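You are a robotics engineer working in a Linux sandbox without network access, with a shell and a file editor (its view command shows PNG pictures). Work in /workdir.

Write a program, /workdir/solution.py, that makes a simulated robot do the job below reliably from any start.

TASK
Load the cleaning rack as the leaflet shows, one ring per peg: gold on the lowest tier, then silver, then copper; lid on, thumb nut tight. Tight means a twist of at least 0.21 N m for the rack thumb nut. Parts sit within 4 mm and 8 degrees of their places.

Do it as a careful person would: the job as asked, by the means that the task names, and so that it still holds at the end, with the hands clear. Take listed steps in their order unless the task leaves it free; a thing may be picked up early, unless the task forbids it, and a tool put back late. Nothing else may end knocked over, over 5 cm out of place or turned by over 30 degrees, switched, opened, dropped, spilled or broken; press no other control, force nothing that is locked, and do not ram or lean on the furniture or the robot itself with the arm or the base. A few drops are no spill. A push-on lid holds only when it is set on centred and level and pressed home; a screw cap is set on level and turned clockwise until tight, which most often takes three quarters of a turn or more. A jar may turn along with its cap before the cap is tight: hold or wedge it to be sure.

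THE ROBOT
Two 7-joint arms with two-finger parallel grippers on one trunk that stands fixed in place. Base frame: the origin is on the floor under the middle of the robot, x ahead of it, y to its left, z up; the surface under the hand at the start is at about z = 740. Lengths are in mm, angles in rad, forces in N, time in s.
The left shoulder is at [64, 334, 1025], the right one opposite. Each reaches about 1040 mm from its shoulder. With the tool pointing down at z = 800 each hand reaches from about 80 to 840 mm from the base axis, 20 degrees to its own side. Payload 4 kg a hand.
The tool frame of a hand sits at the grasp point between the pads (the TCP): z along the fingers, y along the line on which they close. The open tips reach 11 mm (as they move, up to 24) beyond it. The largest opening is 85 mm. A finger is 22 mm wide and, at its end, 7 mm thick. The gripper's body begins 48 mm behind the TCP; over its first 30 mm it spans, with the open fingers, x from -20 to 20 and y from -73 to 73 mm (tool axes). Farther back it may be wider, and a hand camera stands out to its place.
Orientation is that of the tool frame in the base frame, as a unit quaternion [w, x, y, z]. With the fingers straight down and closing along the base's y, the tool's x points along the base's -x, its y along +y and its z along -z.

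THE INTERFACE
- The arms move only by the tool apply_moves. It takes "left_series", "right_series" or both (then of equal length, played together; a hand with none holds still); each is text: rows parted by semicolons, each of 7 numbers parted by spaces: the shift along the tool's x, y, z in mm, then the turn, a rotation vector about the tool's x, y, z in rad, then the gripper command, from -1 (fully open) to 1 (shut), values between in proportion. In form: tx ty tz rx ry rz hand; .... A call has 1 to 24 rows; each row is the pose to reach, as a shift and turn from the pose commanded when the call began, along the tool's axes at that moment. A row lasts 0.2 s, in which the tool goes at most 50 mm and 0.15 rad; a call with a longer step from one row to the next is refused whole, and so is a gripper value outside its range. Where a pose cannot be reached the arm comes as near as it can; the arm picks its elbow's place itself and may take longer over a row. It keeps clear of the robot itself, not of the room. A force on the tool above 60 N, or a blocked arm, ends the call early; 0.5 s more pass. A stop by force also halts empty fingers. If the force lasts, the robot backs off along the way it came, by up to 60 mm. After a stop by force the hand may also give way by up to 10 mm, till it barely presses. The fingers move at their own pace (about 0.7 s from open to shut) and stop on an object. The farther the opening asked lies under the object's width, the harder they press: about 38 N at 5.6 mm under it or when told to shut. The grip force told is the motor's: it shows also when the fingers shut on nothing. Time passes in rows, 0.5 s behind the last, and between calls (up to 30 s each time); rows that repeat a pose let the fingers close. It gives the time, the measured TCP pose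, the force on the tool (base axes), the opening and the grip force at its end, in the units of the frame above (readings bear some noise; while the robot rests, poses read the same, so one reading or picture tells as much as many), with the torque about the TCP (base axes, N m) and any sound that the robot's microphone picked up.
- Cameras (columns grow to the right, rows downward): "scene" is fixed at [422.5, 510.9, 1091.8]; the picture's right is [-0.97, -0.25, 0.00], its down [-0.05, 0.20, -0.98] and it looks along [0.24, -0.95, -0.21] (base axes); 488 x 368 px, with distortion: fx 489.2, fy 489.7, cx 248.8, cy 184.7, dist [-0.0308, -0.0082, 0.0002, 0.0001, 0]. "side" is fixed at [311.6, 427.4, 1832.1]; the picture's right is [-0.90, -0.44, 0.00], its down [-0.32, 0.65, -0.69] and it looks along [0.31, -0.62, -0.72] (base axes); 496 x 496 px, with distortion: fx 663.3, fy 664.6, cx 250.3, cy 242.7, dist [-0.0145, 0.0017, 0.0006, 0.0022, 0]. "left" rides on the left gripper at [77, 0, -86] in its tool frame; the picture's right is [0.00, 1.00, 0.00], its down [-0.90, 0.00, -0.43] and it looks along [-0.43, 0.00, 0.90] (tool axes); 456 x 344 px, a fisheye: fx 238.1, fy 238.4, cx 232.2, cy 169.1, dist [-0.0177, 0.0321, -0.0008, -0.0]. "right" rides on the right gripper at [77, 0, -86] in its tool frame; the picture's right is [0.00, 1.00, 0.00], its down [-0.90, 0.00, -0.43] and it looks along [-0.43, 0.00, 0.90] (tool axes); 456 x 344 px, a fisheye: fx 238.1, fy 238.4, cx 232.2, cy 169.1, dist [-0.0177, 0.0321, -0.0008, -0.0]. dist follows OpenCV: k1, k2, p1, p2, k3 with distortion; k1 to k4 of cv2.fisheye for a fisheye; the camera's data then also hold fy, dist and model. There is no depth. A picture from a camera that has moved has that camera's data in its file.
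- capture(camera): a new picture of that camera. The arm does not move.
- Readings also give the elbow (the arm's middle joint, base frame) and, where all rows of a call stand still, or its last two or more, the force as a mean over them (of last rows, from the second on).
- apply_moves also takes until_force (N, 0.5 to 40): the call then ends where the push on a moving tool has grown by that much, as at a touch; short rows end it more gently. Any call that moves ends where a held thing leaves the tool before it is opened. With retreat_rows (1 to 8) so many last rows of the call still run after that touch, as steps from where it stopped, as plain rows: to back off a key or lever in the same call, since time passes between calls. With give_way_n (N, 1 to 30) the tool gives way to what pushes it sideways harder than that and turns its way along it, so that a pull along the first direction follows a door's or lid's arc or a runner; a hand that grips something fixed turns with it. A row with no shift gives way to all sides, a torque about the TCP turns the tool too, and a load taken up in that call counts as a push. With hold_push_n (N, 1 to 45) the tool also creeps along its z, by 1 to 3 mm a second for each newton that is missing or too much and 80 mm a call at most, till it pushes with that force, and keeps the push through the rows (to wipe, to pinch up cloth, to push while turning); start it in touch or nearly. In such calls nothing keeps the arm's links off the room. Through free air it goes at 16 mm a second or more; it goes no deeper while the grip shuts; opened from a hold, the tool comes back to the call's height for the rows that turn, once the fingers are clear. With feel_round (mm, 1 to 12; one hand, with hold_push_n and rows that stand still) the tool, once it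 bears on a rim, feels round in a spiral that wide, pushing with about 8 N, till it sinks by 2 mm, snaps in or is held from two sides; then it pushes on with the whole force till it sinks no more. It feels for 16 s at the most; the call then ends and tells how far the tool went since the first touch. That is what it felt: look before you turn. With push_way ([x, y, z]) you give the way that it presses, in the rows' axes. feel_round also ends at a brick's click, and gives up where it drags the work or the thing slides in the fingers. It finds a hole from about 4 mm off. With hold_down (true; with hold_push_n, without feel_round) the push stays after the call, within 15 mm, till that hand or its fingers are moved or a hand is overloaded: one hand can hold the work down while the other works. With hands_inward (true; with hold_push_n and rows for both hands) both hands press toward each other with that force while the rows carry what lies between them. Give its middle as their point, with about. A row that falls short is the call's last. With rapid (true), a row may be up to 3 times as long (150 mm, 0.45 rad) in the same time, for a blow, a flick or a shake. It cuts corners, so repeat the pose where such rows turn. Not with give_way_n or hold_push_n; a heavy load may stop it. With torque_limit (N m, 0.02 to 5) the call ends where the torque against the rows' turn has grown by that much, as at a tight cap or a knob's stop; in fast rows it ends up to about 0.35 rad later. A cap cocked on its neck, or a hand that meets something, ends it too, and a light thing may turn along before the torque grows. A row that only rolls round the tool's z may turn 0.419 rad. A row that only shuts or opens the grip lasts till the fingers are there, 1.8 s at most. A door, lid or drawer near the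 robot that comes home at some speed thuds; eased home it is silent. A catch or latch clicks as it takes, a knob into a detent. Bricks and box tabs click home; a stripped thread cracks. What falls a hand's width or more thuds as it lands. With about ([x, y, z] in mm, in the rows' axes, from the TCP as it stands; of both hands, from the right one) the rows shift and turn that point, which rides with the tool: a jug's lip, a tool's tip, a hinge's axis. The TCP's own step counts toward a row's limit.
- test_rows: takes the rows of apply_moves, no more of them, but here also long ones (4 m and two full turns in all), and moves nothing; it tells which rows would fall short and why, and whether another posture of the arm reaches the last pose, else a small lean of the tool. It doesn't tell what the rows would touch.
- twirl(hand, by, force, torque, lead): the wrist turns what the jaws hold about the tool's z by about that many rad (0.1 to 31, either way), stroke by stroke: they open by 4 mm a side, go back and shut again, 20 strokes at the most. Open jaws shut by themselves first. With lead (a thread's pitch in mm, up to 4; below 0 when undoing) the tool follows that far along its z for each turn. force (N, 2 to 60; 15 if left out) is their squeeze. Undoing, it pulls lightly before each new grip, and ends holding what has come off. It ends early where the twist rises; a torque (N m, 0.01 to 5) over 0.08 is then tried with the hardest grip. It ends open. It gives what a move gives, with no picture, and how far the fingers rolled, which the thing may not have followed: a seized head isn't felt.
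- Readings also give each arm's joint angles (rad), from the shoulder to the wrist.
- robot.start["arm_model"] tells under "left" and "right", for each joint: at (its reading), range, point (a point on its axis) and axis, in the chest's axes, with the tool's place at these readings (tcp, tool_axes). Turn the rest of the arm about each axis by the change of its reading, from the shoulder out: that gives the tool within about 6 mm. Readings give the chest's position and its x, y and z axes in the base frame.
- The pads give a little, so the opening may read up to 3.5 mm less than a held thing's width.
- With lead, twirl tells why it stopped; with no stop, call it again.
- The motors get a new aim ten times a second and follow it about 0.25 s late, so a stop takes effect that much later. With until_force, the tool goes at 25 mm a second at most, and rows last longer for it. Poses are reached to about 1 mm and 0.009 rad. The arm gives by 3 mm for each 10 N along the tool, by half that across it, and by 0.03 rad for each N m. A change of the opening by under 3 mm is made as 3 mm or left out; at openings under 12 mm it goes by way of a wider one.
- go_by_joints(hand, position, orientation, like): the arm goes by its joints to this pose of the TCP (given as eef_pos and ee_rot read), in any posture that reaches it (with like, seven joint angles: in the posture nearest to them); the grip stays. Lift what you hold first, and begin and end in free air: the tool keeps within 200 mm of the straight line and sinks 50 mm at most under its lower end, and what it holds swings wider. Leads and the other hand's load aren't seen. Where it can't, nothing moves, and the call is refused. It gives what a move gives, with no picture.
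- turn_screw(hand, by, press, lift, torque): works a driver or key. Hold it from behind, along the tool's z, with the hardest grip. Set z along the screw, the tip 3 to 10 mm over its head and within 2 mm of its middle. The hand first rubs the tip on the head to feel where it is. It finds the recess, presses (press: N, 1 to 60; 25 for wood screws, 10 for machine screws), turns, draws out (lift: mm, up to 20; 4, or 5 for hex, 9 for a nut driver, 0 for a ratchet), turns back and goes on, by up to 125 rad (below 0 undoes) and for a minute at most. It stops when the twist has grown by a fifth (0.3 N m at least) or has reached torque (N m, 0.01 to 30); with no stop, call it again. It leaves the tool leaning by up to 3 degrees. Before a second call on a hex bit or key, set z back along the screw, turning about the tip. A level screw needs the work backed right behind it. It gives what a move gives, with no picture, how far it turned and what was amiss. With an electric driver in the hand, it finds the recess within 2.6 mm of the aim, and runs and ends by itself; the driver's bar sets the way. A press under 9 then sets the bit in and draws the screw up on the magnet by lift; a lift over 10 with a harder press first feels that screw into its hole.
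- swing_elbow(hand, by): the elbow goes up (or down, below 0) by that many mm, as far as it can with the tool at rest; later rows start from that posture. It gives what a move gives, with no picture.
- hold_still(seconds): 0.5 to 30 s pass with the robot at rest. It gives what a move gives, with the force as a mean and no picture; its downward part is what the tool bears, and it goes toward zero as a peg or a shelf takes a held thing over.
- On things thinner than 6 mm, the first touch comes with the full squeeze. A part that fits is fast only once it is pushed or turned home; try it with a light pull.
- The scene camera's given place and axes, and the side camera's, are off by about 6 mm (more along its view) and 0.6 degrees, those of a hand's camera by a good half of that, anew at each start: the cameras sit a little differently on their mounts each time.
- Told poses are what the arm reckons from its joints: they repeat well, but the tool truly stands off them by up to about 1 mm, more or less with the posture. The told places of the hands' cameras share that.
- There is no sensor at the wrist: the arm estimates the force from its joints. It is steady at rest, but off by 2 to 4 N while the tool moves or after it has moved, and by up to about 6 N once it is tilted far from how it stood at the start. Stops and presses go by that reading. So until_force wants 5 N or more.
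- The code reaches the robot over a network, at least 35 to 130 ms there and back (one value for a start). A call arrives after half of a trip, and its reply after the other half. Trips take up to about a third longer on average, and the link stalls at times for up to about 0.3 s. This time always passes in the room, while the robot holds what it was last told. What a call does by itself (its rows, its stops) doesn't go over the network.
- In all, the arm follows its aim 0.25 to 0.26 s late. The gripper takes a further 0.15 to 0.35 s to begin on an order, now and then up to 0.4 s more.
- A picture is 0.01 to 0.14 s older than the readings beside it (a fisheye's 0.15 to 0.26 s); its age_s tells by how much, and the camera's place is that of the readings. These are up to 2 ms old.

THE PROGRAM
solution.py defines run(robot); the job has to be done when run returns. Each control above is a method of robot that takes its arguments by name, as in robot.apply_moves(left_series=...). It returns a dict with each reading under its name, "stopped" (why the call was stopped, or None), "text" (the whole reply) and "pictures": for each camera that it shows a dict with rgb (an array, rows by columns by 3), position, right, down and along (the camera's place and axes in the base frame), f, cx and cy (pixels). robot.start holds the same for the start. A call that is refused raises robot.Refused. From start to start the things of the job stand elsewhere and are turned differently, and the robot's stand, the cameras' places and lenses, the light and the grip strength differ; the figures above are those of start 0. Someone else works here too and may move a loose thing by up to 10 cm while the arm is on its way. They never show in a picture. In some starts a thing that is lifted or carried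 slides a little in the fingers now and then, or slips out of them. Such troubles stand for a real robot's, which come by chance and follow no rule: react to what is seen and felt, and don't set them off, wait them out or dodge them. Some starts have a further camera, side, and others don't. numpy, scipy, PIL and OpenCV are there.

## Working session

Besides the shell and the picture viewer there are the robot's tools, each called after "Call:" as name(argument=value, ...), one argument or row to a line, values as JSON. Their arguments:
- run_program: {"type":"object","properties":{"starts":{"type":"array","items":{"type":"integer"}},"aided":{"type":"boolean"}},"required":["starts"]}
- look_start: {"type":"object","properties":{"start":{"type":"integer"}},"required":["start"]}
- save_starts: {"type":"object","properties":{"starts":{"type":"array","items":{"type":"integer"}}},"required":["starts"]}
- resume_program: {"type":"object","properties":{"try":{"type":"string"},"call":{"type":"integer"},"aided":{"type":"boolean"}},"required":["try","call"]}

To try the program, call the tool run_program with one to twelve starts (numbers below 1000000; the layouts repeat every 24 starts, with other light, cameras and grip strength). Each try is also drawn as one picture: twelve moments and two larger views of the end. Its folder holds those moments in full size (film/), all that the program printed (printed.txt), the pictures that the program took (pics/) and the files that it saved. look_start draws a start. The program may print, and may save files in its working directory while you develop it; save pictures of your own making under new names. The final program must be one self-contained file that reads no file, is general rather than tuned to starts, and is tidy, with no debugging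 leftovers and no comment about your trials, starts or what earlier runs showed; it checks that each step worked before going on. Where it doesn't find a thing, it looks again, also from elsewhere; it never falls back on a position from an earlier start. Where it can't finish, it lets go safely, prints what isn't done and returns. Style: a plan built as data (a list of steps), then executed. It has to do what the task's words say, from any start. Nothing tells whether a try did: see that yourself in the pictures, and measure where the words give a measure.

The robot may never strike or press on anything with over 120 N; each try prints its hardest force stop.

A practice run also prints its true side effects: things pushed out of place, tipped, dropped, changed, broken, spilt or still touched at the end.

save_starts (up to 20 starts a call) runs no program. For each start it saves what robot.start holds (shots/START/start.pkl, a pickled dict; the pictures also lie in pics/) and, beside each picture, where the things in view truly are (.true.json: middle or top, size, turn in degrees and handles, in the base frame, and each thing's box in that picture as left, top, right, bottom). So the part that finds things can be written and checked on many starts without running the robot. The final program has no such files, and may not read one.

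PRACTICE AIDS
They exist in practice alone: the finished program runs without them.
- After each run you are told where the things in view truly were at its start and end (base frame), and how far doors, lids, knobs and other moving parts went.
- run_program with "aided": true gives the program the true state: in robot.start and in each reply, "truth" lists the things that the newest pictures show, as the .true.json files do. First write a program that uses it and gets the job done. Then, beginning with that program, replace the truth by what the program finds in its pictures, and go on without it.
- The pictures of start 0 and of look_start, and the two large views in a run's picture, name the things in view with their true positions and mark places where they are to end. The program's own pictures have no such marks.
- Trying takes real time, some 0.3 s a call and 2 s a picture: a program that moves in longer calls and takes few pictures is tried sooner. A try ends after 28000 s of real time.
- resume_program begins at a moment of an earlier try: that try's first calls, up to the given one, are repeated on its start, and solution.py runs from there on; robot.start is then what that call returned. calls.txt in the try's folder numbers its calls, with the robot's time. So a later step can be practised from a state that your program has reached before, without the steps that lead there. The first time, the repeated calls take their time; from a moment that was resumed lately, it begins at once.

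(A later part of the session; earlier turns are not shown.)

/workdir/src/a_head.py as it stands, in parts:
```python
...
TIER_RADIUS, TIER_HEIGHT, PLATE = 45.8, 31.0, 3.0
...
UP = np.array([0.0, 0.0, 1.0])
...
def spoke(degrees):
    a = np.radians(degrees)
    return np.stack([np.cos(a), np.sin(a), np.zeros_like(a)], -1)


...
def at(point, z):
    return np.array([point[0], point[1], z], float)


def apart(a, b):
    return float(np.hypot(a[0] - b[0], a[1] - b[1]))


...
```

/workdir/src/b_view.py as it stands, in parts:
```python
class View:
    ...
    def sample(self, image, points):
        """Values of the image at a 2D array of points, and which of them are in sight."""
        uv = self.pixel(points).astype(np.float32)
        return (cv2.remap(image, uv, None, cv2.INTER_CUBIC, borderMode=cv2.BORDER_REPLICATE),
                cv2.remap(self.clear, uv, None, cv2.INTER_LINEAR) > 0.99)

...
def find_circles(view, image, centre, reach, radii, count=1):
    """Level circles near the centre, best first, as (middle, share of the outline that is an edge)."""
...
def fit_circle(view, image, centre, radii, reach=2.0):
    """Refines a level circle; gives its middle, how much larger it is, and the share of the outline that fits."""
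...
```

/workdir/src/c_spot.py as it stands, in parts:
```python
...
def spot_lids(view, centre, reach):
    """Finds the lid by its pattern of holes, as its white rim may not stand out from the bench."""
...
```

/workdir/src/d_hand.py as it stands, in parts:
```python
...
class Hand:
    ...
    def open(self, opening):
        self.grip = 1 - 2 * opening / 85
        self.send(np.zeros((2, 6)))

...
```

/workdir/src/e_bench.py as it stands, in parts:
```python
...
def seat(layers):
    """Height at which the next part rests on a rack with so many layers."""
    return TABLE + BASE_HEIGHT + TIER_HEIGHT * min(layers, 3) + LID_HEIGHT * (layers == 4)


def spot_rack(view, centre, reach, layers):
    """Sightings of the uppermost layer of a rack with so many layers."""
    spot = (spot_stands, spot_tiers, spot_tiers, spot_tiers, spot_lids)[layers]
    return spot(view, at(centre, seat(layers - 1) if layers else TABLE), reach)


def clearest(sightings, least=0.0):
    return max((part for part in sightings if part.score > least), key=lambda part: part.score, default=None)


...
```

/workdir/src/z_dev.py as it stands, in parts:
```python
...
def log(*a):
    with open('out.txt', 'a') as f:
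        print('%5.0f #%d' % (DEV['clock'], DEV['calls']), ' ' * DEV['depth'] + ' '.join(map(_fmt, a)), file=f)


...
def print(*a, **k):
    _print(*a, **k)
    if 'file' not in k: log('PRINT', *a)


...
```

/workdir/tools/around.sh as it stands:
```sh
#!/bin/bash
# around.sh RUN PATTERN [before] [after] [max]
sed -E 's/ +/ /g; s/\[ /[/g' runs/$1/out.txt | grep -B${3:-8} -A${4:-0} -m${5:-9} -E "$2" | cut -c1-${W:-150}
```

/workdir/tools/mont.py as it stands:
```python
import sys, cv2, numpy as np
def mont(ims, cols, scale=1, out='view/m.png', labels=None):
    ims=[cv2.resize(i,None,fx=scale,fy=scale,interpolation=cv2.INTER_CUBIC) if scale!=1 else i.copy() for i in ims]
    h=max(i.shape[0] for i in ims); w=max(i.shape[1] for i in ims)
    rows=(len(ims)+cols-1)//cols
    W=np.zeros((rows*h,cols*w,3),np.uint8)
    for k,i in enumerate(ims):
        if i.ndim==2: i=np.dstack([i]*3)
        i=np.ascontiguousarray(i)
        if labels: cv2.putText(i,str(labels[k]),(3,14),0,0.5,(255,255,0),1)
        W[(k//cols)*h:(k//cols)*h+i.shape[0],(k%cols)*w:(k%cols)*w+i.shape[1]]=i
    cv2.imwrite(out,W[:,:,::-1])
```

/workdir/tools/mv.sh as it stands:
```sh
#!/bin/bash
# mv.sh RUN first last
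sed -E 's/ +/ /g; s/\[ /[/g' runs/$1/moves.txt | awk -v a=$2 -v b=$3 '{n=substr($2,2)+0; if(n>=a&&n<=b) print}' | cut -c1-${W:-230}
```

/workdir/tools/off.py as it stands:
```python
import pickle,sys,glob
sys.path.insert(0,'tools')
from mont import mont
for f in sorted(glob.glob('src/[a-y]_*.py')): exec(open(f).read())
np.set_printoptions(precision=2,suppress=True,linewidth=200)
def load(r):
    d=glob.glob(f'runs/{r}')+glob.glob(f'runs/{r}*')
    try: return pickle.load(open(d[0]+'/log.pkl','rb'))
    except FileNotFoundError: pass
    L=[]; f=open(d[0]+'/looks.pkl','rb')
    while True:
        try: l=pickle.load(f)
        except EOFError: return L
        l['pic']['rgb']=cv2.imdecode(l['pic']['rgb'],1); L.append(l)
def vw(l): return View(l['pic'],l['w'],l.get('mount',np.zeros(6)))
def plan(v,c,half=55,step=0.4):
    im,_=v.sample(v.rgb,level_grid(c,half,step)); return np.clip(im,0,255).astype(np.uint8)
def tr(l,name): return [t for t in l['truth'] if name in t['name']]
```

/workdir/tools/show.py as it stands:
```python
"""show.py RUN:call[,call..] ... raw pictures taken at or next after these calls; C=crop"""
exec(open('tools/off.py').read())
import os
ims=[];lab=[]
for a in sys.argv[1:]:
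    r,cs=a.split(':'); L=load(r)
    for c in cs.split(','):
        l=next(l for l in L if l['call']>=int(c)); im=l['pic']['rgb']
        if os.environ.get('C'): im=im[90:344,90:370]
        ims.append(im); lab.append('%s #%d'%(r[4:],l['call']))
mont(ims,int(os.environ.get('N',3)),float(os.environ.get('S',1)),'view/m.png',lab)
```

```bash
cd /workdir && C=1 N=4 python3 tools/show.py 021_start7:168,188 021_start15:125,165,364,384 021_start21:370,390; cat > tools/t13.py <<'E'
exec(open('tools/off.py').read())
for r in sys.argv[1:]:
    out=[]
    for i,l in enumerate(load(r)):
        if l['tag']=='carry' and abs(l['w']-22)<2:
            v=vw(l); t=max((t for t in tr(l,'tier') if apart(t['centre'],l['p'])<60),key=lambda t:t['centre'][2])
            c=at(t['centre'],t['foot_top_z'][0]+1.5)
            g,e=find_circles(v,v.blue,c,6,[TIER_RADIUS])[0]; m,gr,sh=fit_circle(v,v.blue,g,[TIER_RADIUS])
            seen=v.sample(v.rgb, c+np.linspace(12,42,6)[:,None,None]*spoke(np.arange(0,360,6.0)))[1].mean()
            out.append('#%d e%.2f s%.2f g%.1f d%.1f v%.2f'%(l['call'],e,sh,gr,apart(m,c),seen))
    print(r,' | '.join(out))
E
python3 tools/t13.py 021_start7 021_start15 021_start21
```

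```text
021_start7 #97 e0.89 s0.88 g0.3 d2.1 v0.75 | #116 e0.78 s0.83 g0.4 d2.9 v0.82 | #168 e0.76 s0.81 g0.3 d2.2 v0.75 | #188 e0.78 s0.80 g0.4 d2.0 v0.76 | #208 e0.77 s0.79 g0.4 d2.1 v0.76 | #270 e0.87 s0.87 g0.2 d2.4 v0.82 | #289 e0.95 s0.93 g0.3 d1.6 v0.74 | #319 e0.84 s0.82 g0.4 d2.6 v0.81 | #359 e0.93 s0.90 g0.3 d3.0 v0.82 | #378 e0.94 s0.90 g0.2 d2.4 v0.75 | #410 e0.81 s0.82 g0.2 d2.9 v0.82
021_start15 #77 e0.90 s0.76 g-0.3 d2.2 v0.81 | #96 e0.90 s0.86 g-0.0 d2.4 v0.77 | #125 e0.83 s0.81 g-0.3 d1.9 v0.81 | #145 e0.84 s0.60 g-0.3 d2.0 v0.81 | #165 e0.83 s0.74 g-0.4 d2.4 v0.82 | #185 e0.82 s0.75 g-0.2 d2.0 v0.79 | #225 e0.93 s0.90 g-0.4 d2.3 v0.80 | #244 e0.91 s0.90 g-0.1 d2.3 v0.75 | #274 e0.88 s0.78 g0.0 d2.4 v0.82 | #314 e0.95 s0.94 g-0.3 d2.7 v0.81 | #333 e0.94 s0.93 g-0.1 d2.7 v0.74 | #364 e0.91 s0.84 g-0.5 d2.1 v0.81 | #384 e0.90 s0.83 g-0.4 d2.3 v0.83 | #404 e0.85 s0.77 g-0.4 d2.0 v0.82
021_start21 #98 e0.90 s0.90 g0.2 d1.0 v0.75 | #117 e0.81 s0.78 g0.3 d1.4 v0.79 | #157 e0.79 s0.84 g0.3 d0.5 v0.77 | #234 e0.92 s0.91 g0.3 d0.5 v0.78 | #253 e0.92 s0.88 g0.1 d0.4 v0.77 | #282 e0.91 s0.88 g0.3 d0.8 v0.76 | #322 e0.97 s0.94 g0.1 d0.7 v0.76 | #341 e0.95 s0.93 g0.1 d1.3 v0.77 | #370 e0.88 s0.82 g0.2 d1.2 v0.77 | #390 e0.88 s0.85 g0.2 d1.1 v0.77 | #410 e0.86 s0.78 g0.3 d0.9 v0.79 | #430 e0.88 s0.87 g0.1 d0.8 v0.77 | #450 e0.89 s0.87 g0.2 d1.2 v0.77 | #470 e0.89 s0.84 g0.1 d0.9 v0.77
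```

View /workdir/view/m.png

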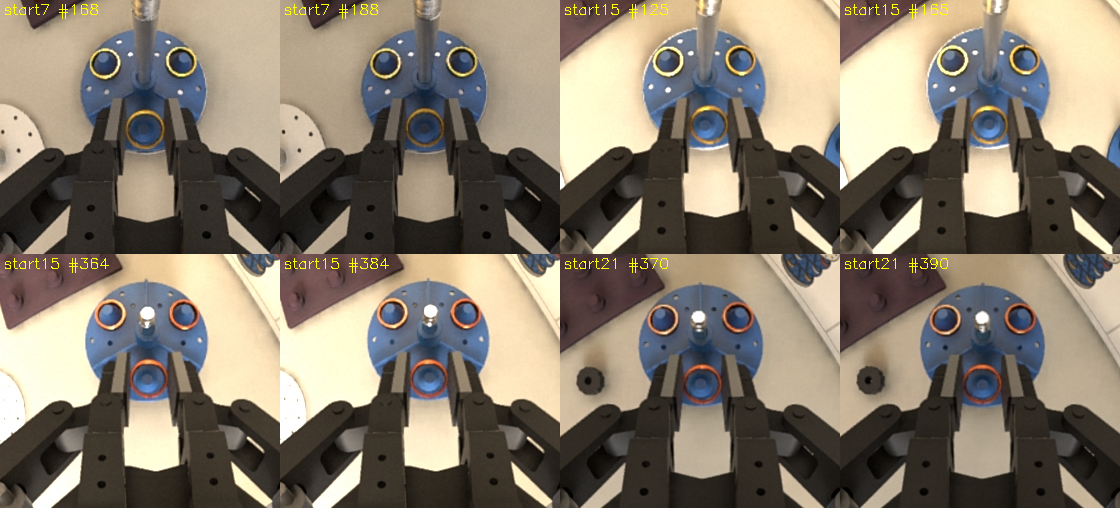

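```bash
cd /workdir && cat > tools/t14.py <<'E'
exec(open('tools/off.py').read())
def bl(v,c,a,b):
    x,s=v.sample(v.rgb,c+np.linspace(a,b,6)[:,None,None]*spoke(np.arange(0,360,6.0))); x=x[s].clip(0); return (x[:,2]+1)/(x[:,0]+1)
def rng(x): return '%.2f-%.2f'%(min(x),max(x)) if len(x) else '-'
for r in sorted(sum((glob.glob('runs/'+a+'*') for a in sys.argv[1:]),[])):
    D={k:[] for k in ('plate50','plate75','carry75','stand75','free','gold','silver','copper','true','false')}
    for i,l in enumerate(load(r[5:])):
        if l['tag'] not in('inspect','carry'): continue
        st=tr(l,'stand')
        if not st: continue
        v=vw(l); c=np.array(st[0]['centre'],float)
        on=[t for t in l['truth'] if apart(t['centre'],c)<5 and ('tier' in t['name'] or 'lid' in t['name']) and t['foot_top_z'][0]<850]
        L=max([int(round((t['foot_top_z'][0]-752)/31))+1 for t in on],default=0)
        if l['tag']=='carry':
            if abs(l['w']-22)<2: D['carry75'].append(np.percentile(bl(v,at(c,seat(L-1)+3),12,42),75))
            continue
        if apart(v.place,c)>12: continue
        for k in range(5):
            p=clearest(spot_rack(v,c,20,k)); s=p.score if p else 0
            if k==L: D['true'].append(s); top=p
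            elif k>L: D['false'].append(s)
        if L==0: D['stand75'].append(np.percentile(bl(v,at(c,752),12,42),75))
        elif L<4 and top:
            b=bl(v,top.place+3*UP,12,42); D['plate50'].append(np.median(b)); pl=np.percentile(b,75); D['plate75'].append(pl)
            for peg in top.turn+np.array([0,120,240]):
                q=top.place+31*spoke(peg)+11*UP
                t=[t for t in tr(l,'plain') if np.linalg.norm(np.array(t['centre'])-q+[0,0,4])<10]
                x=bl(v,q,9.3,10.7)
                if len(x)>90: D[t[0]['name'].split()[1] if t else 'free'].append(np.log(np.median(x))/np.log(pl))
    print(r[5:],' '.join(k+' '+rng(x) for k,x in D.items()))
E
time python3 tools/t14.py 020 021
```

```text
020_start0 plate50 1.98-2.36 plate75 2.22-2.53 carry75 2.03-2.46 stand75 0.87-0.87 free 0.91-1.06 gold -0.49-0.16 silver 0.03-0.35 copper -0.61-0.11 true 0.53-0.96 false 0.00-0.19
020_start3 plate50 1.60-1.83 plate75 1.78-1.97 carry75 1.60-1.95 stand75 0.84-0.84 free 0.75-1.08 gold -0.94--0.24 silver -0.06-0.20 copper -1.12--0.40 true 0.53-0.98 false 0.00-0.15
021_start1 plate50 1.81-2.02 plate75 1.95-2.16 carry75 1.81-2.06 stand75 0.94-0.94 free 0.82-1.11 gold -0.68--0.15 silver 0.11-0.36 copper -0.82--0.03 true 0.43-0.98 false 0.00-0.15
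021_start13 plate50 1.97-2.18 plate75 2.16-2.33 carry75 1.89-2.23 stand75 0.84-0.84 free 0.84-1.06 gold -0.55-0.05 silver 0.07-0.37 copper -0.67--0.10 true 0.58-0.98 false 0.00-0.19
021_start15 plate50 1.62-1.78 plate75 1.80-1.94 carry75 1.49-1.87 stand75 0.88-0.88 free 0.79-1.10 gold -0.90--0.29 silver -0.04-0.26 copper -1.10--0.46 true 0.56-0.99 false 0.00-0.26
021_start17 plate50 1.67-1.87 plate75 1.88-2.04 carry75 1.58-2.04 stand75 0.83-0.83 free 0.76-1.09 gold -0.78--0.33 silver -0.02-0.19 copper -1.12--0.65 true 0.48-0.98 false 0.00-0.22
021_start21 plate50 1.61-1.83 plate75 1.79-1.99 carry75 1.55-1.99 stand75 0.84-0.84 free 0.79-1.09 gold -0.85--0.19 silver -0.07-0.16 copper -1.08--0.51 true 0.51-0.99 false 0.00-0.20
021_start4 plate50 1.68-1.96 plate75 1.88-2.15 carry75 1.64-2.23 stand75 0.93-0.93 free 0.79-1.12 gold -0.78--0.24 silver 0.04-0.26 copper -1.07--0.47 true 0.61-0.95 false 0.00-0.17
021_start5 plate50 2.03-2.29 plate75 2.26-2.54 carry75 2.01-2.42 stand75 0.95-0.95 free 0.82-1.08 gold -0.46-0.03 silver 0.08-0.31 copper -0.67-0.05 true 0.53-0.98 false 0.00-0.18
021_start7 plate50 1.68-1.91 plate75 1.87-2.03 carry75 1.60-2.01 stand75 0.89-0.89 free 0.78-1.10 gold -0.75--0.39 silver 0.03-0.21 copper -1.03--0.54 true 0.57-0.98 false 0.00-0.20
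real	0m48.701s
user	0m48.442s
sys	0m0.368s
```

```bash
cd /workdir && tools/around.sh 021_start15 'PRINT (lid|thumb)' 4 1; echo; tools/around.sh 021_start13 'PRINT thumb' 7 1; echo;  tools/around.sh 021_start4 'PRINT thumb' 5 1 3
```

```text
 717 #404 carry copper[733.7 -435.1 842.6] 0.69 h-0.2 t0 e[1.7 -1.1 -0.4] hold [-11.2 1.1 25.4] tilt 1
 720 #405 lower [1.4 1.7] 24.50 True z 844.70
 725 #409 inspect L 3 tier[748.4 -407.3 814. ] 0.82 h-1.2 t2 e[0.4 -2.3 0. ] rod [-0.7 -0.4] e [-0.3 -2.8] free 0 nut False
 725 #409 == lid on
 727 #411 PRINT lid on: not yet (the lid is not where it was)
 741 #424 survey rack tier[748.2 -406.7 814. ] 0.81 h-1.3 t2 e[0.2 -1.7 0. ] ((nut, 527, -175, 0.90))
 741 #424 recover
 744 #426 inspect L 3 tier[748.6 -407.1 814. ] 0.83 h-1.7 t2 e[0.6 -2.1 0. ] rod [-0.3 -0.4] e [0.2 -2.6] free 0 nut False
 744 #426 PRINT lid on: not yet (no loose lid can be taken)
 758 #439 survey rack tier[749.2 -405.9 814. ] 1.10 h-2.1 t2 e[1.2 -0.9 0. ] ((lid, 559, -381, 0.40), (nut, 530, -174, 0.90))
 758 #439 recover
 760 #441 inspect L 3 tier[749.8 -407. 814. ] 0.84 h-0.7 t2 e[1.8 -2. 0. ] rod [-1.1 -0.6] e [0.8 -2.6] free 0 nut False
 762 #443 PRINT lid on: not yet (the lid is not where it was)
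 776 #456 survey rack tier[748.9 -406.1 814. ] 0.69 h-0.7 t2 e[0.9 -1.1 0. ] ((lid, 559, -381, 0.40), (nut, 527, -172, 1.10))
 776 #456 recover
 778 #458 inspect L 3 tier[749.6 -406.5 814. ] 0.82 h-1.7 t2 e[1.6 -1.5 0. ] rod [-0.7 -0.7] e [1. -2.2] free 0 nut False
 781 #460 PRINT lid on: not yet (the lid is not where it was)
 795 #473 survey rack tier[748.8 -406.5 814. ] 1.00 h-1.4 t2 e[0.8 -1.5 0. ] ((lid, 558, -382, 0.30), (nut, 529, -175, 0.90))
--
 887 #524 lower [0.4 2.3] 14 False z 899.20
 891 #527 thread
 893 #529 inspect L 4 lid[741.6 -405.1 845. ] 0.79 h-3.1 t2 e[1.6 -1.1 0. ] rod [0.6 -0.2] e [1.2 -1.3] free 0 nut True
 893 #529 == thumb nut tight
 995 #564 PRINT thumb nut tight: not yet (the grip missed the nut)
 1017 #579 survey rack lid[733. -420.9 845. ] 1.04 h-1.4 t0 e[1. -1.9 0. ] ()
 1017 #579 recover
 1019 #581 inspect L 4 lid[733.2 -420.7 845. ] 0.76 h-2.8 t0 e[1.2 -1.7 0. ] rod [0.1 0.1] e [1.3 -1.6] free 0 nut True
 1182 #711 tighten turns 8.01 tightness 0.16
 1193 #716 inspect L 4 lid[732.5 -412.3 845. ] 0.78 h-3.0 t19 e[1.5 -1.3 0. ] rod [0.1 -0. ] e [1.6 -1.4] free 0 nut True
 1193 #716 PRINT thumb nut tight: not yet (the check failed)
 1208 #729 survey rack lid[732.7 -412.5 845. ] 1.01 h-1.9 t19 e[1.7 -1.5 0. ] ()

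 632 #329 inspect L 4 lid[689.9 -403.1 845. ] 0.75 h-2.3 t51 e[0.9 -0.1 0. ] rod [0.3 0.1] e [2.2 -0.1] free 0 nut False
 632 #329 == thumb nut on the rod
 640 #333 lower [0. 0.2] 20.34 True z 890.10
 641 #334 pinch 7.30
 646 #337 lower [0. 0.] 6 True z 892.10
 650 #341 inspect L 4 lid[688.3 -402.1 845. ] 0.74 h-2.2 t51 e[1.3 -0.1 0. ] rod [0.1 0.2] e [1.4 0.1] free 0 nut False
 650 #341 make_room
 650 #341 PRINT thumb nut on the rod: not yet (no loose nut can be taken)
 665 #354 survey rack lid[688.9 -401.9 845. ] 1.23 h-1.6 t51 e[1.9 0.1 0. ] ((nut, 808, -420, 1.00))
--
 702 #376 pinch 30.50
 706 #379 inspect L 4 lid[684.8 -401.4 845. ] 0.73 h-2.8 t51 e[1.8 0.6 0. ] rod [0.5 0.1] e [2.2 0.7] free 0 nut False
 711 #382 carry nut[686.9 -402.8 879.7] 0.62 h-3.3 t0 e[1.9 0.2 1.7] hold [-12.8 0.3 28.8] tilt 0
 714 #383 lower [-1.7 1.5] 14 False z 901.40
 717 #385 thread
 719 #387 inspect L 4 lid[685.4 -401.3 845. ] 0.73 h-2.3 t51 e[2.4 0.7 0. ] rod [-0.3 -0.1] e [2.1 0.6] free 0 nut True
 719 #387 == thumb nut tight
 836 #428 PRINT thumb nut tight: not yet (the grip missed the nut)
 856 #443 survey rack lid[687.5 -387.8 845. ] 0.97 h-1.2 t54 e[1.5 0.2 0. ] ()

 674 #361 lower [0.5 -0.4] 14 False z 902.80
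 691 #362 NOTE ['the right tool went since the first touch: [1.0, 2.3, -2.9]']
 696 #365 thread
 697 #367 inspect L 4 lid[744.3 -318.3 845. ] 0.78 h-0.8 t12 e[1.3 0.7 0. ] rod [-0.5 0.2] e [0.8 0.9] free 0 nut True
 697 #367 == thumb nut tight
 779 #396 PRINT thumb nut tight: not yet (the grip missed the nut)
 801 #411 survey rack lid[743.6 -326. 845. ] 1.05 h-0.1 t36 e[0.6 1. 0. ] ()
```

```bash
cd /workdir && W=130 tools/mv.sh 021_start15 530 566 | cut -d' ' -f3,5-40 | sed -E "s/h -?[0-9]+ //; s/\{.*//"; grep -n "hold_push\|commanded" runs/021_start15/calls.txt | head -3 | cut -c1-600;  grep "#151" runs/021_start1/moves.txt | cut -c200-900
```

```text
#530 n 2 [684.4 -400.4 945.3] l 12 q [-9 39 -4 70 3 58 -1] f [0.9 -2.2 0.7] mz -0.11 w 46.0 0.0 
#531 n 3 [741.3 -404.7 944.3] l 0 q [-7 63 -3 19 2 98 0] f [-0.3 -1.2 1.9] mz -0.01 w 46.0 0.0 
#532 n 5 [742.4 -405.4 890. ] l 0 q [-7 63 -3 31 3 86 0] f [1.8 -0.7 2.2] mz 0.08 w 46.0 0.0 
#533 n 6 [742.5 -406.3 889.5] l 0 q [-15 67 -43 31 39 90 121] f [0. -2.3 1. ] mz 0.0 w 46.0 0.0 
#534 n 2 [743. -405.6 890.4] l 0 q [-15 67 -43 31 39 90 121] f [2. -1.9 1. ] mz 0.08 w 29.9 42.9 
#535 n 4 [743. -405.5 890.3] l 0 q [-15 67 -43 31 39 90 121] f [1.3 -2.9 8.1] mz 0.08 w 29.9 43.2 
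#536 n 23 [745.3 -403.7 890.3] l 1 q [-7 62 -3 32 3 85 -121] f [3.4 1.1 6.2] mz 0.03 w 29.9 43.0 
#537 n 1 [744.9 -406. 890.4] l 1 q [-7 62 -1 32 1 85 -131] f [5.3 -0.3 8.1] mz 0.06 w 29.9 43.1 
#538 n 2 [745.1 -406. 890.4] l 1 q [-7 62 -1 32 1 86 -131] f [0.3 -0.5 0.8] mz -0.01 w 44.7 0.1 
#539 n 12 [739.4 -405.3 883.3] l 0 q [-17 67 -46 33 41 89 119] f [0.5 -1.7 -0.2] mz 0.12 w 44.7 0.0 
#540 n 2 [740.8 -403.8 883.8] l 0 q [-16 67 -46 33 41 89 119] f [2.3 -0.7 0.9] mz 0.1 w 29.9 43.1 
#541 n 4 [741.2 -403.5 883.6] l 0 q [-16 67 -46 32 41 89 119] f [3. -0.5 8. ] mz 0.03 w 30.4 42.7 
#542 n 22 [739. -409.1 886. ] l 1 q [-7 62 -3 34 4 84 -120] f [-3.6 -6.6 8.2] mz 0.09 w 30.4 42.5 
#543 n 2 [739. -409. 886.] l 1 q [-7 62 -1 34 2 84 -131] f [-4.6 -5.2 8.2] mz 0.08 w 30.4 43.2 
#544 n 2 [738.9 -409.7 885.8] l 1 q [-7 61 -1 34 2 84 -131] f [-0.1 -2.3 1.3] mz 0.09 w 45.5 0.1 
#545 n 12 [741.4 -401.6 884. ] l 0 q [-16 67 -47 31 43 90 119] f [-3.4 -1.2 0.3] mz -0.1 w 45.5 1.1 
#546 n 2 [741.9 -402.8 886.1] l 0 q [-16 67 -47 31 43 90 120] f [-3.2 -1.4 3. ] mz -0.04 w 30.7 43.1 
#547 n 4 [742.1 -403. 886.1] l 0 q [-16 68 -47 31 43 91 120] f [-5.2 -2. 8. ] mz -0.03 w 30.7 43.1 
#548 n 22 [739.8 -399.6 881.8] l 1 q [-7 63 -6 32 6 86 -121] f [-7.2 -0.4 8.6] mz 0.0 w 29.9 42.6 
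#549 n 1 [739.4 -399.2 881.7] l 1 q [-7 63 -4 32 4 85 -131] f [-5.4 0.3 6.7] mz 0.09 w 29.9 42.8 
#550 n 2 [738.9 -399. 881.6] l 0 q [-7 62 -4 34 4 85 -131] f [0.6 -0.6 0.8] mz 0.0 w 45.5 0.0 
#551 n 12 [745.7 -407.5 886.7] l 0 q [-15 67 -39 30 36 89 122] f [-0.7 -1.7 2. ] mz -0.05 w 45.5 0.0 
#552 n 2 [747. -405.7 887.4] l 0 q [-14 67 -39 28 36 90 123] f [1.7 -0.7 1.5] mz -0.09 w 29.9 42.7 
#553 n 4 [747.2 -405.6 887.3] l 0 q [-14 67 -39 28 36 91 123] f [1.9 0.3 6.6] mz -0.08 w 29.9 42.8 
#554 n 23 [748. -404.1 890.8] l 1 q [-6 63 -1 30 1 87 -122] f [3.3 1.7 8.5] mz -0.02 w 29.9 42.7 
#555 n 1 [748.2 -404.4 890.8] l 1 q [-6 63 1 30 -1 87 -132] f [5.1 2. 7.2] mz -0.12 w 29.9 42.8 
#556 n 2 [748.6 -404. 890.7] l 1 q [-6 63 1 29 -1 87 -132] f [0.7 0.3 0.1] mz -0.09 w 45.2 0.1 
#557 n 12 [739.9 -408.6 884.2] l 0 q [-17 67 -45 33 41 89 119] f [4.1 -1.2 0.6] mz -0.07 w 45.5 1.8 
#558 n 2 [740.3 -406.7 885.7] l 1 q [-17 66 -45 33 41 88 119] f [4.8 -0.5 2.1] mz -0.02 w 31.2 42.4 
#559 n 4 [741.7 -406. 885.1] l 1 q [-17 67 -45 33 41 88 119] f [4.7 0.4 6.8] mz -0.01 w 30.7 43.2 
#560 n 22 [739.6 -412. 883.1] l 1 q [-8 61 -3 35 3 83 -120] f [-1.1 -4.8 7.2] mz 0.11 w 30.4 42.6 
#561 n 2 [739. -411. 883.] l 0 q [-7 62 -1 34 1 84 -131] f [-3.1 -4.1 7.5] mz 0.01 w 30.4 42.5 
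#562 n 2 [737.9 -411.8 882.8] l 0 q [-7 61 -1 35 1 83 -131] f [0.1 -1.9 0.1] mz 0.21 w 45.5 0.0 
#563 n 12 [743.4 -400.6 884.2] l 0 q [-15 67 -44 31 40 90 119] f [-1.7 0. 2.1] mz 0.0 w 45.5 0.4 
#564 n 2 [743.6 -399.7 882.8] l 0 q [-15 67 -44 31 40 90 119] f [0.3 0.9 0.6] mz -0.21 w 0.0 32.7 
#565 n 2 [743.8 -400.2 884.3] l 0 q [-15 67 -44 30 40 90 119] f [1.2 1. 1. ] mz -0.2 w 9.6 0.1 
#566 n 3 [743.1 -401.6 944.3] l 0 q [-12 66 -43 19 39 100 123] f [0.9 -2.3 0.1] mz -0.1 w 9.9 0.1 
l changed by as much as was asked; the commanded pose now lies on the row's line, as far along as the tool got ["stopped in row 20 (right hand): the force on the tool changed by as much as was asked; the commanded pose now lies on the row's line, as far along as the tool got"]
```

```bash
cd /workdir && cat > tools/t15.py <<'E'
exec(open('tools/off.py').read())
ims=[];lab=[]
r=sys.argv[1]
for i,l in enumerate(load(r)):
    T=tr(l,'lid')
    if T and T[0]['foot_top_z'][0]<745 and (l['tag']=='pinpoint' or l['tag']=='survey' and l['call']>409):
        v=vw(l); c=at(T[0]['centre'],743)
        if apart(c,v.place)<(110 if l['tag']=='pinpoint' else 70) and len(ims)<12:
            p=clearest(spot_lids(v,at(c,740),20))
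            ims.append(plan(v,c,60,0.55)); lab.append('%d %.2f'%(l['call'],p.score if p else 0))
mont(ims,6,1,'view/m.png',lab)
E
python3 tools/t15.py 021_start15;  tools/around.sh 021_start13 'make_room' 0 12; W=200 tools/mv.sh 021_start13 334 339
```

```text
 650 #341 make_room
 650 #341 PRINT thumb nut on the rod: not yet (no loose nut can be taken)
 665 #354 survey rack lid[688.9 -401.9 845. ] 1.23 h-1.6 t51 e[1.9 0.1 0. ] ((nut, 808, -420, 1.00))
 665 #354 recover
 667 #356 inspect L 4 lid[688.5 -402.1 845. ] 0.73 h-2.7 t51 e[1.5 -0.1 0. ] rod [0.3 0.4] e [1.8 0.4] free 0 nut False
 675 #360 lower [-0.3 -0.6] 20.24 True z 890.40
 676 #361 pinch 7.30
 680 #364 lower [0. 0.] 6 True z 892.30
 685 #368 inspect L 4 lid[684.7 -401.5 845. ] 0.75 h-2.4 t51 e[1.7 0.5 0. ] rod [0.4 0.2] e [2.1 0.8] free 0 nut False
 685 #368 make_room
 687 #370 sight nut[808.7 -420.8 740. ] 0.94 h3.2 t0 e[0.7 0.2 0. ]
 696 #373 sight nut[809.8 -420.4 740. ] 0.68 h-0.9 t0 e[1.8 0.6 0. ]
 696 #373 pinpoint nut[809.8 -420.4 740. ] 0.98 h12.4 t0 e[1.8 0.6 0. ] swing 70.02
 700 #375 lower [1.4 0.7] 31.75 True z 770.20
 702 #376 pinch 30.50
 706 #379 inspect L 4 lid[684.8 -401.4 845. ] 0.73 h-2.8 t51 e[1.8 0.6 0. ] rod [0.5 0.1] e [2.2 0.7] free 0 nut False
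 711 #382 carry nut[686.9 -402.8 879.7] 0.62 h-3.3 t0 e[1.9 0.2 1.7] hold [-12.8 0.3 28.8] tilt 0
 714 #383 lower [-1.7 1.5] 14 False z 901.40
 717 #385 thread
 719 #387 inspect L 4 lid[685.4 -401.3 845. ] 0.73 h-2.3 t51 e[2.4 0.7 0. ] rod [-0.3 -0.1] e [2.1 0.6] free 0 nut True
 719 #387 == thumb nut tight
 836 #428 PRINT thumb nut tight: not yet (the grip missed the nut)
 641.2 #334 pinch n 2 [683.1 -401.9 890. ] h 0 l 40 q [-8 34 -1 108 15 -2 -14] f [-0.6 0.8 -1.5] mz 0.13 w 7.3 42.9 
 642.4 #335 make_room n 3 [678. -401.7 891.5] h 0 l 40 q [-7 33 0 109 15 -2 -14] f [-0.4 -0.8 -9.1] mz 0.2 w 7.3 42.9 {'until_force': 15} 
 643.3 #336 make_room n 2 [677.8 -402.3 897.8] h 0 l 40 q [-9 32 -2 109 15 -1 -14] f [0.1 0.1 -10.5] mz 0.12 w 7.3 42.6 {'until_force': 15} 
 645.5 #337 make_room n 8 [678.3 -402.5 892.1] h -0 l 40 q [-8 33 -1 109 15 -2 -14] f [-1. 1.3 -9.9] mz 0.04 w 7.3 42.6 {'until_force': 7} 
 646.9 #338 make_room n 2 [678.4 -402.5 892.3] h -0 l 40 q [-8 33 -1 109 15 -2 -14] f [-1.2 0. -1.1] mz 0.24 w 20.8 0.2 
 648.0 #339 make_room n 3 [677.5 -401.7 945.5] h -0 l 40 q [-12 28 -6 106 15 7 -13] f [-1.2 0.4 -1.6] mz 0.07 w 20.8 0.2 
```

View /workdir/view/m.png

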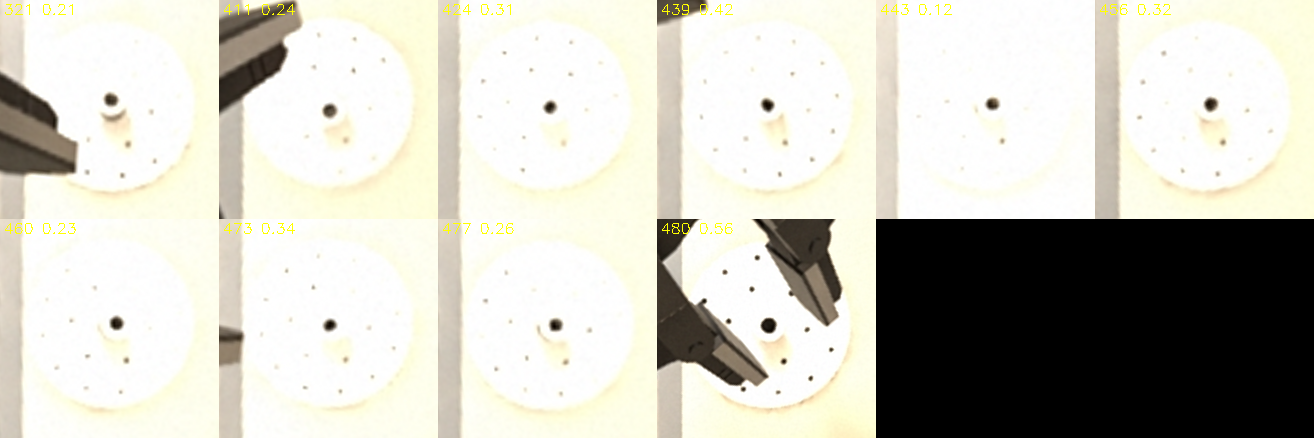

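```bash
cd /workdir && cat > tools/t16.py <<'E'
"""true in-hand pose at each look with a load"""
exec(open('tools/off.py').read())
for r in sorted(sum((glob.glob('runs/'+a+'*') for a in sys.argv[1:]),[])):
    out=[];last=None
    for l in load(r[5:]):
        if l['w']>33 or not l['truth']: last=None; continue
        t=min(l['truth'],key=lambda t:np.linalg.norm(np.array(t['centre'])-l['p']-l['R']@[-12,0,22]))
        q=l['R'].T@(np.array(t['centre'])-l['p'])
        if np.linalg.norm(q-[-12,0,22])>25 or 'stand' in t['name'] or l['tag']=='pinpoint': last=None; continue
        k=t['name'].split()[-1]; lean=np.degrees(np.arccos(-l['R'][2,2])); tilt=abs(t['tilt']-abs(40-lean))
        ref={'tier':[-9.5,0,22.5],'ring':[-9,0,22],'lid':[-9.5,0,22],'nut':[-7,0,22]}[k]
        if last is None: last=np.array(ref,float)
        if np.linalg.norm((q-last)[[0,2]])>3.2 or tilt>5: out.append('#%d %s %s %s tilt%d w%.1f'%(l['call'],l['tag'],k,(q-ref).round(1),tilt,l['w']))
        last=q
    print(r[5:],' | '.join(out))
E
python3 tools/t16.py 020 021; tools/around.sh 021_start4 'gold ring 3' 0 22 1
```

```text
020_start0 #122 inspect ring [ 5.6  0.2 -4.9] tilt0 w22.0 | #162 inspect ring [ 6.5 -0.1 -5.4] tilt0 w22.0 | #327 inspect ring [ 3.7  0.3 -1.6] tilt0 w22.0 | #396 inspect ring [ 6.1 -0.1 -5.3] tilt0 w22.0
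020_start3 
021_start1 #143 inspect tier [-3.4  0.1  5.5] tilt0 w16.0 | #154 survey tier [-6.   0.2 10. ] tilt1 w16.0 | #340 carry ring [-3.8 -0.1  0.8] tilt0 w22.1
021_start13 #379 inspect nut [-3.3  0.1  0.3] tilt0 w30.5
021_start15 #520 inspect nut [-3.2  0.3 -3.3] tilt0 w29.9
021_start17 
021_start21 #173 inspect tier [-5.1 -0.1  6.4] tilt0 w15.9 | #430 carry ring [-2.6  0.7  1.1] tilt0 w22.0
021_start4 #124 inspect ring [ 2.7 -0.1 -4.3] tilt1 w22.8 | #127 carry ring [ 3.1 -0.3 -4.9] tilt34 w22.8 | #357 inspect nut [-2.4 -0.5 -2.5] tilt0 w30.4
021_start5 
021_start7 
 191 #100 == gold ring 3 on its peg
 202 #104 lower [-0.5 -0.4] 19.98 True z 793.50
 204 #105 pinch 16.00
 217 #112 inspect L 1 tier[781.5 -311.7 752. ] 0.82 h1.1 t2 e[0.5 1.3 0. ] rod [-0.3 -1.1] e [0.1 0.2] free 1 nut False
 217 #112 spin_tier
 219 #114 sight gold[728.3 -175.7 756. ] 0.80 h-3.4 t0 e[-1.7 0.3 9. ]
 227 #117 sight gold[729.4 -175.4 756. ] 0.85 h-6.2 t0 e[-0.6 0.6 9. ]
 227 #117 pinpoint gold[729.6 -175.5 748. ] 1.07 h-3.4 t0 e[-0.4 0.5 1. ] swing 5.05
 230 #119 lower [0.6 0.2] 40.06 True z 774.40
 232 #120 pinch 22.80
 237 #124 inspect L 1 tier[781.7 -312.1 752. ] 0.84 h1.1 t2 e[0.7 0.9 0. ] rod [0.6 -0.4] e [1.3 0.6] free 1 nut False
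 245 #127 carry copper[770.1 -343.2 781.3] 0.32 h4.2 t0 e[-1.9 -0.2 3.3] hold [-13. -1.9 23.9] tilt 35
 248 #128 lower [-3.5 3.7] 24.50 True z 784.70
 254 #132 inspect L 1 tier[781.4 -311.2 752. ] 0.77 h1.7 t13 e[0.4 1.8 0. ] rod [0. 0.] e [0.4 1.8] free 0 nut False
 254 #132 == tier 2 on the rod
 256 #134 sight tier[820. -493.5 740. ] 0.96 h-0.4 t110 e[-0. 1.5 0. ]
 263 #137 sight tier[819.6 -494.4 740. ] 0.72 h1.8 t110 e[-0.4 0.6 0. ]
 263 #137 pinpoint tier[819.6 -494.4 740. ] 1.34 h0.9 t110 e[-0.4 0.6 0. ] swing -5.02
 267 #139 lower [-0.6 -0.3] 32.78 True z 780.00
 268 #140 pinch 16.00
 272 #143 inspect L 1 tier[781.8 -311. 752. ] 0.82 h1.3 t13 e[0.8 2. 0. ] rod [0. 0.] e [0.8 2. ] free 0 nut False
 276 #146 carry tier[782. -310.8 880.4] 0.86 h1.4 t13 e[0. 1.2 0.4] hold [-19.9 -1.6 35.3] tilt 1
 280 #147 lower [-0.3 -0.3] 14 False z 912.30
```

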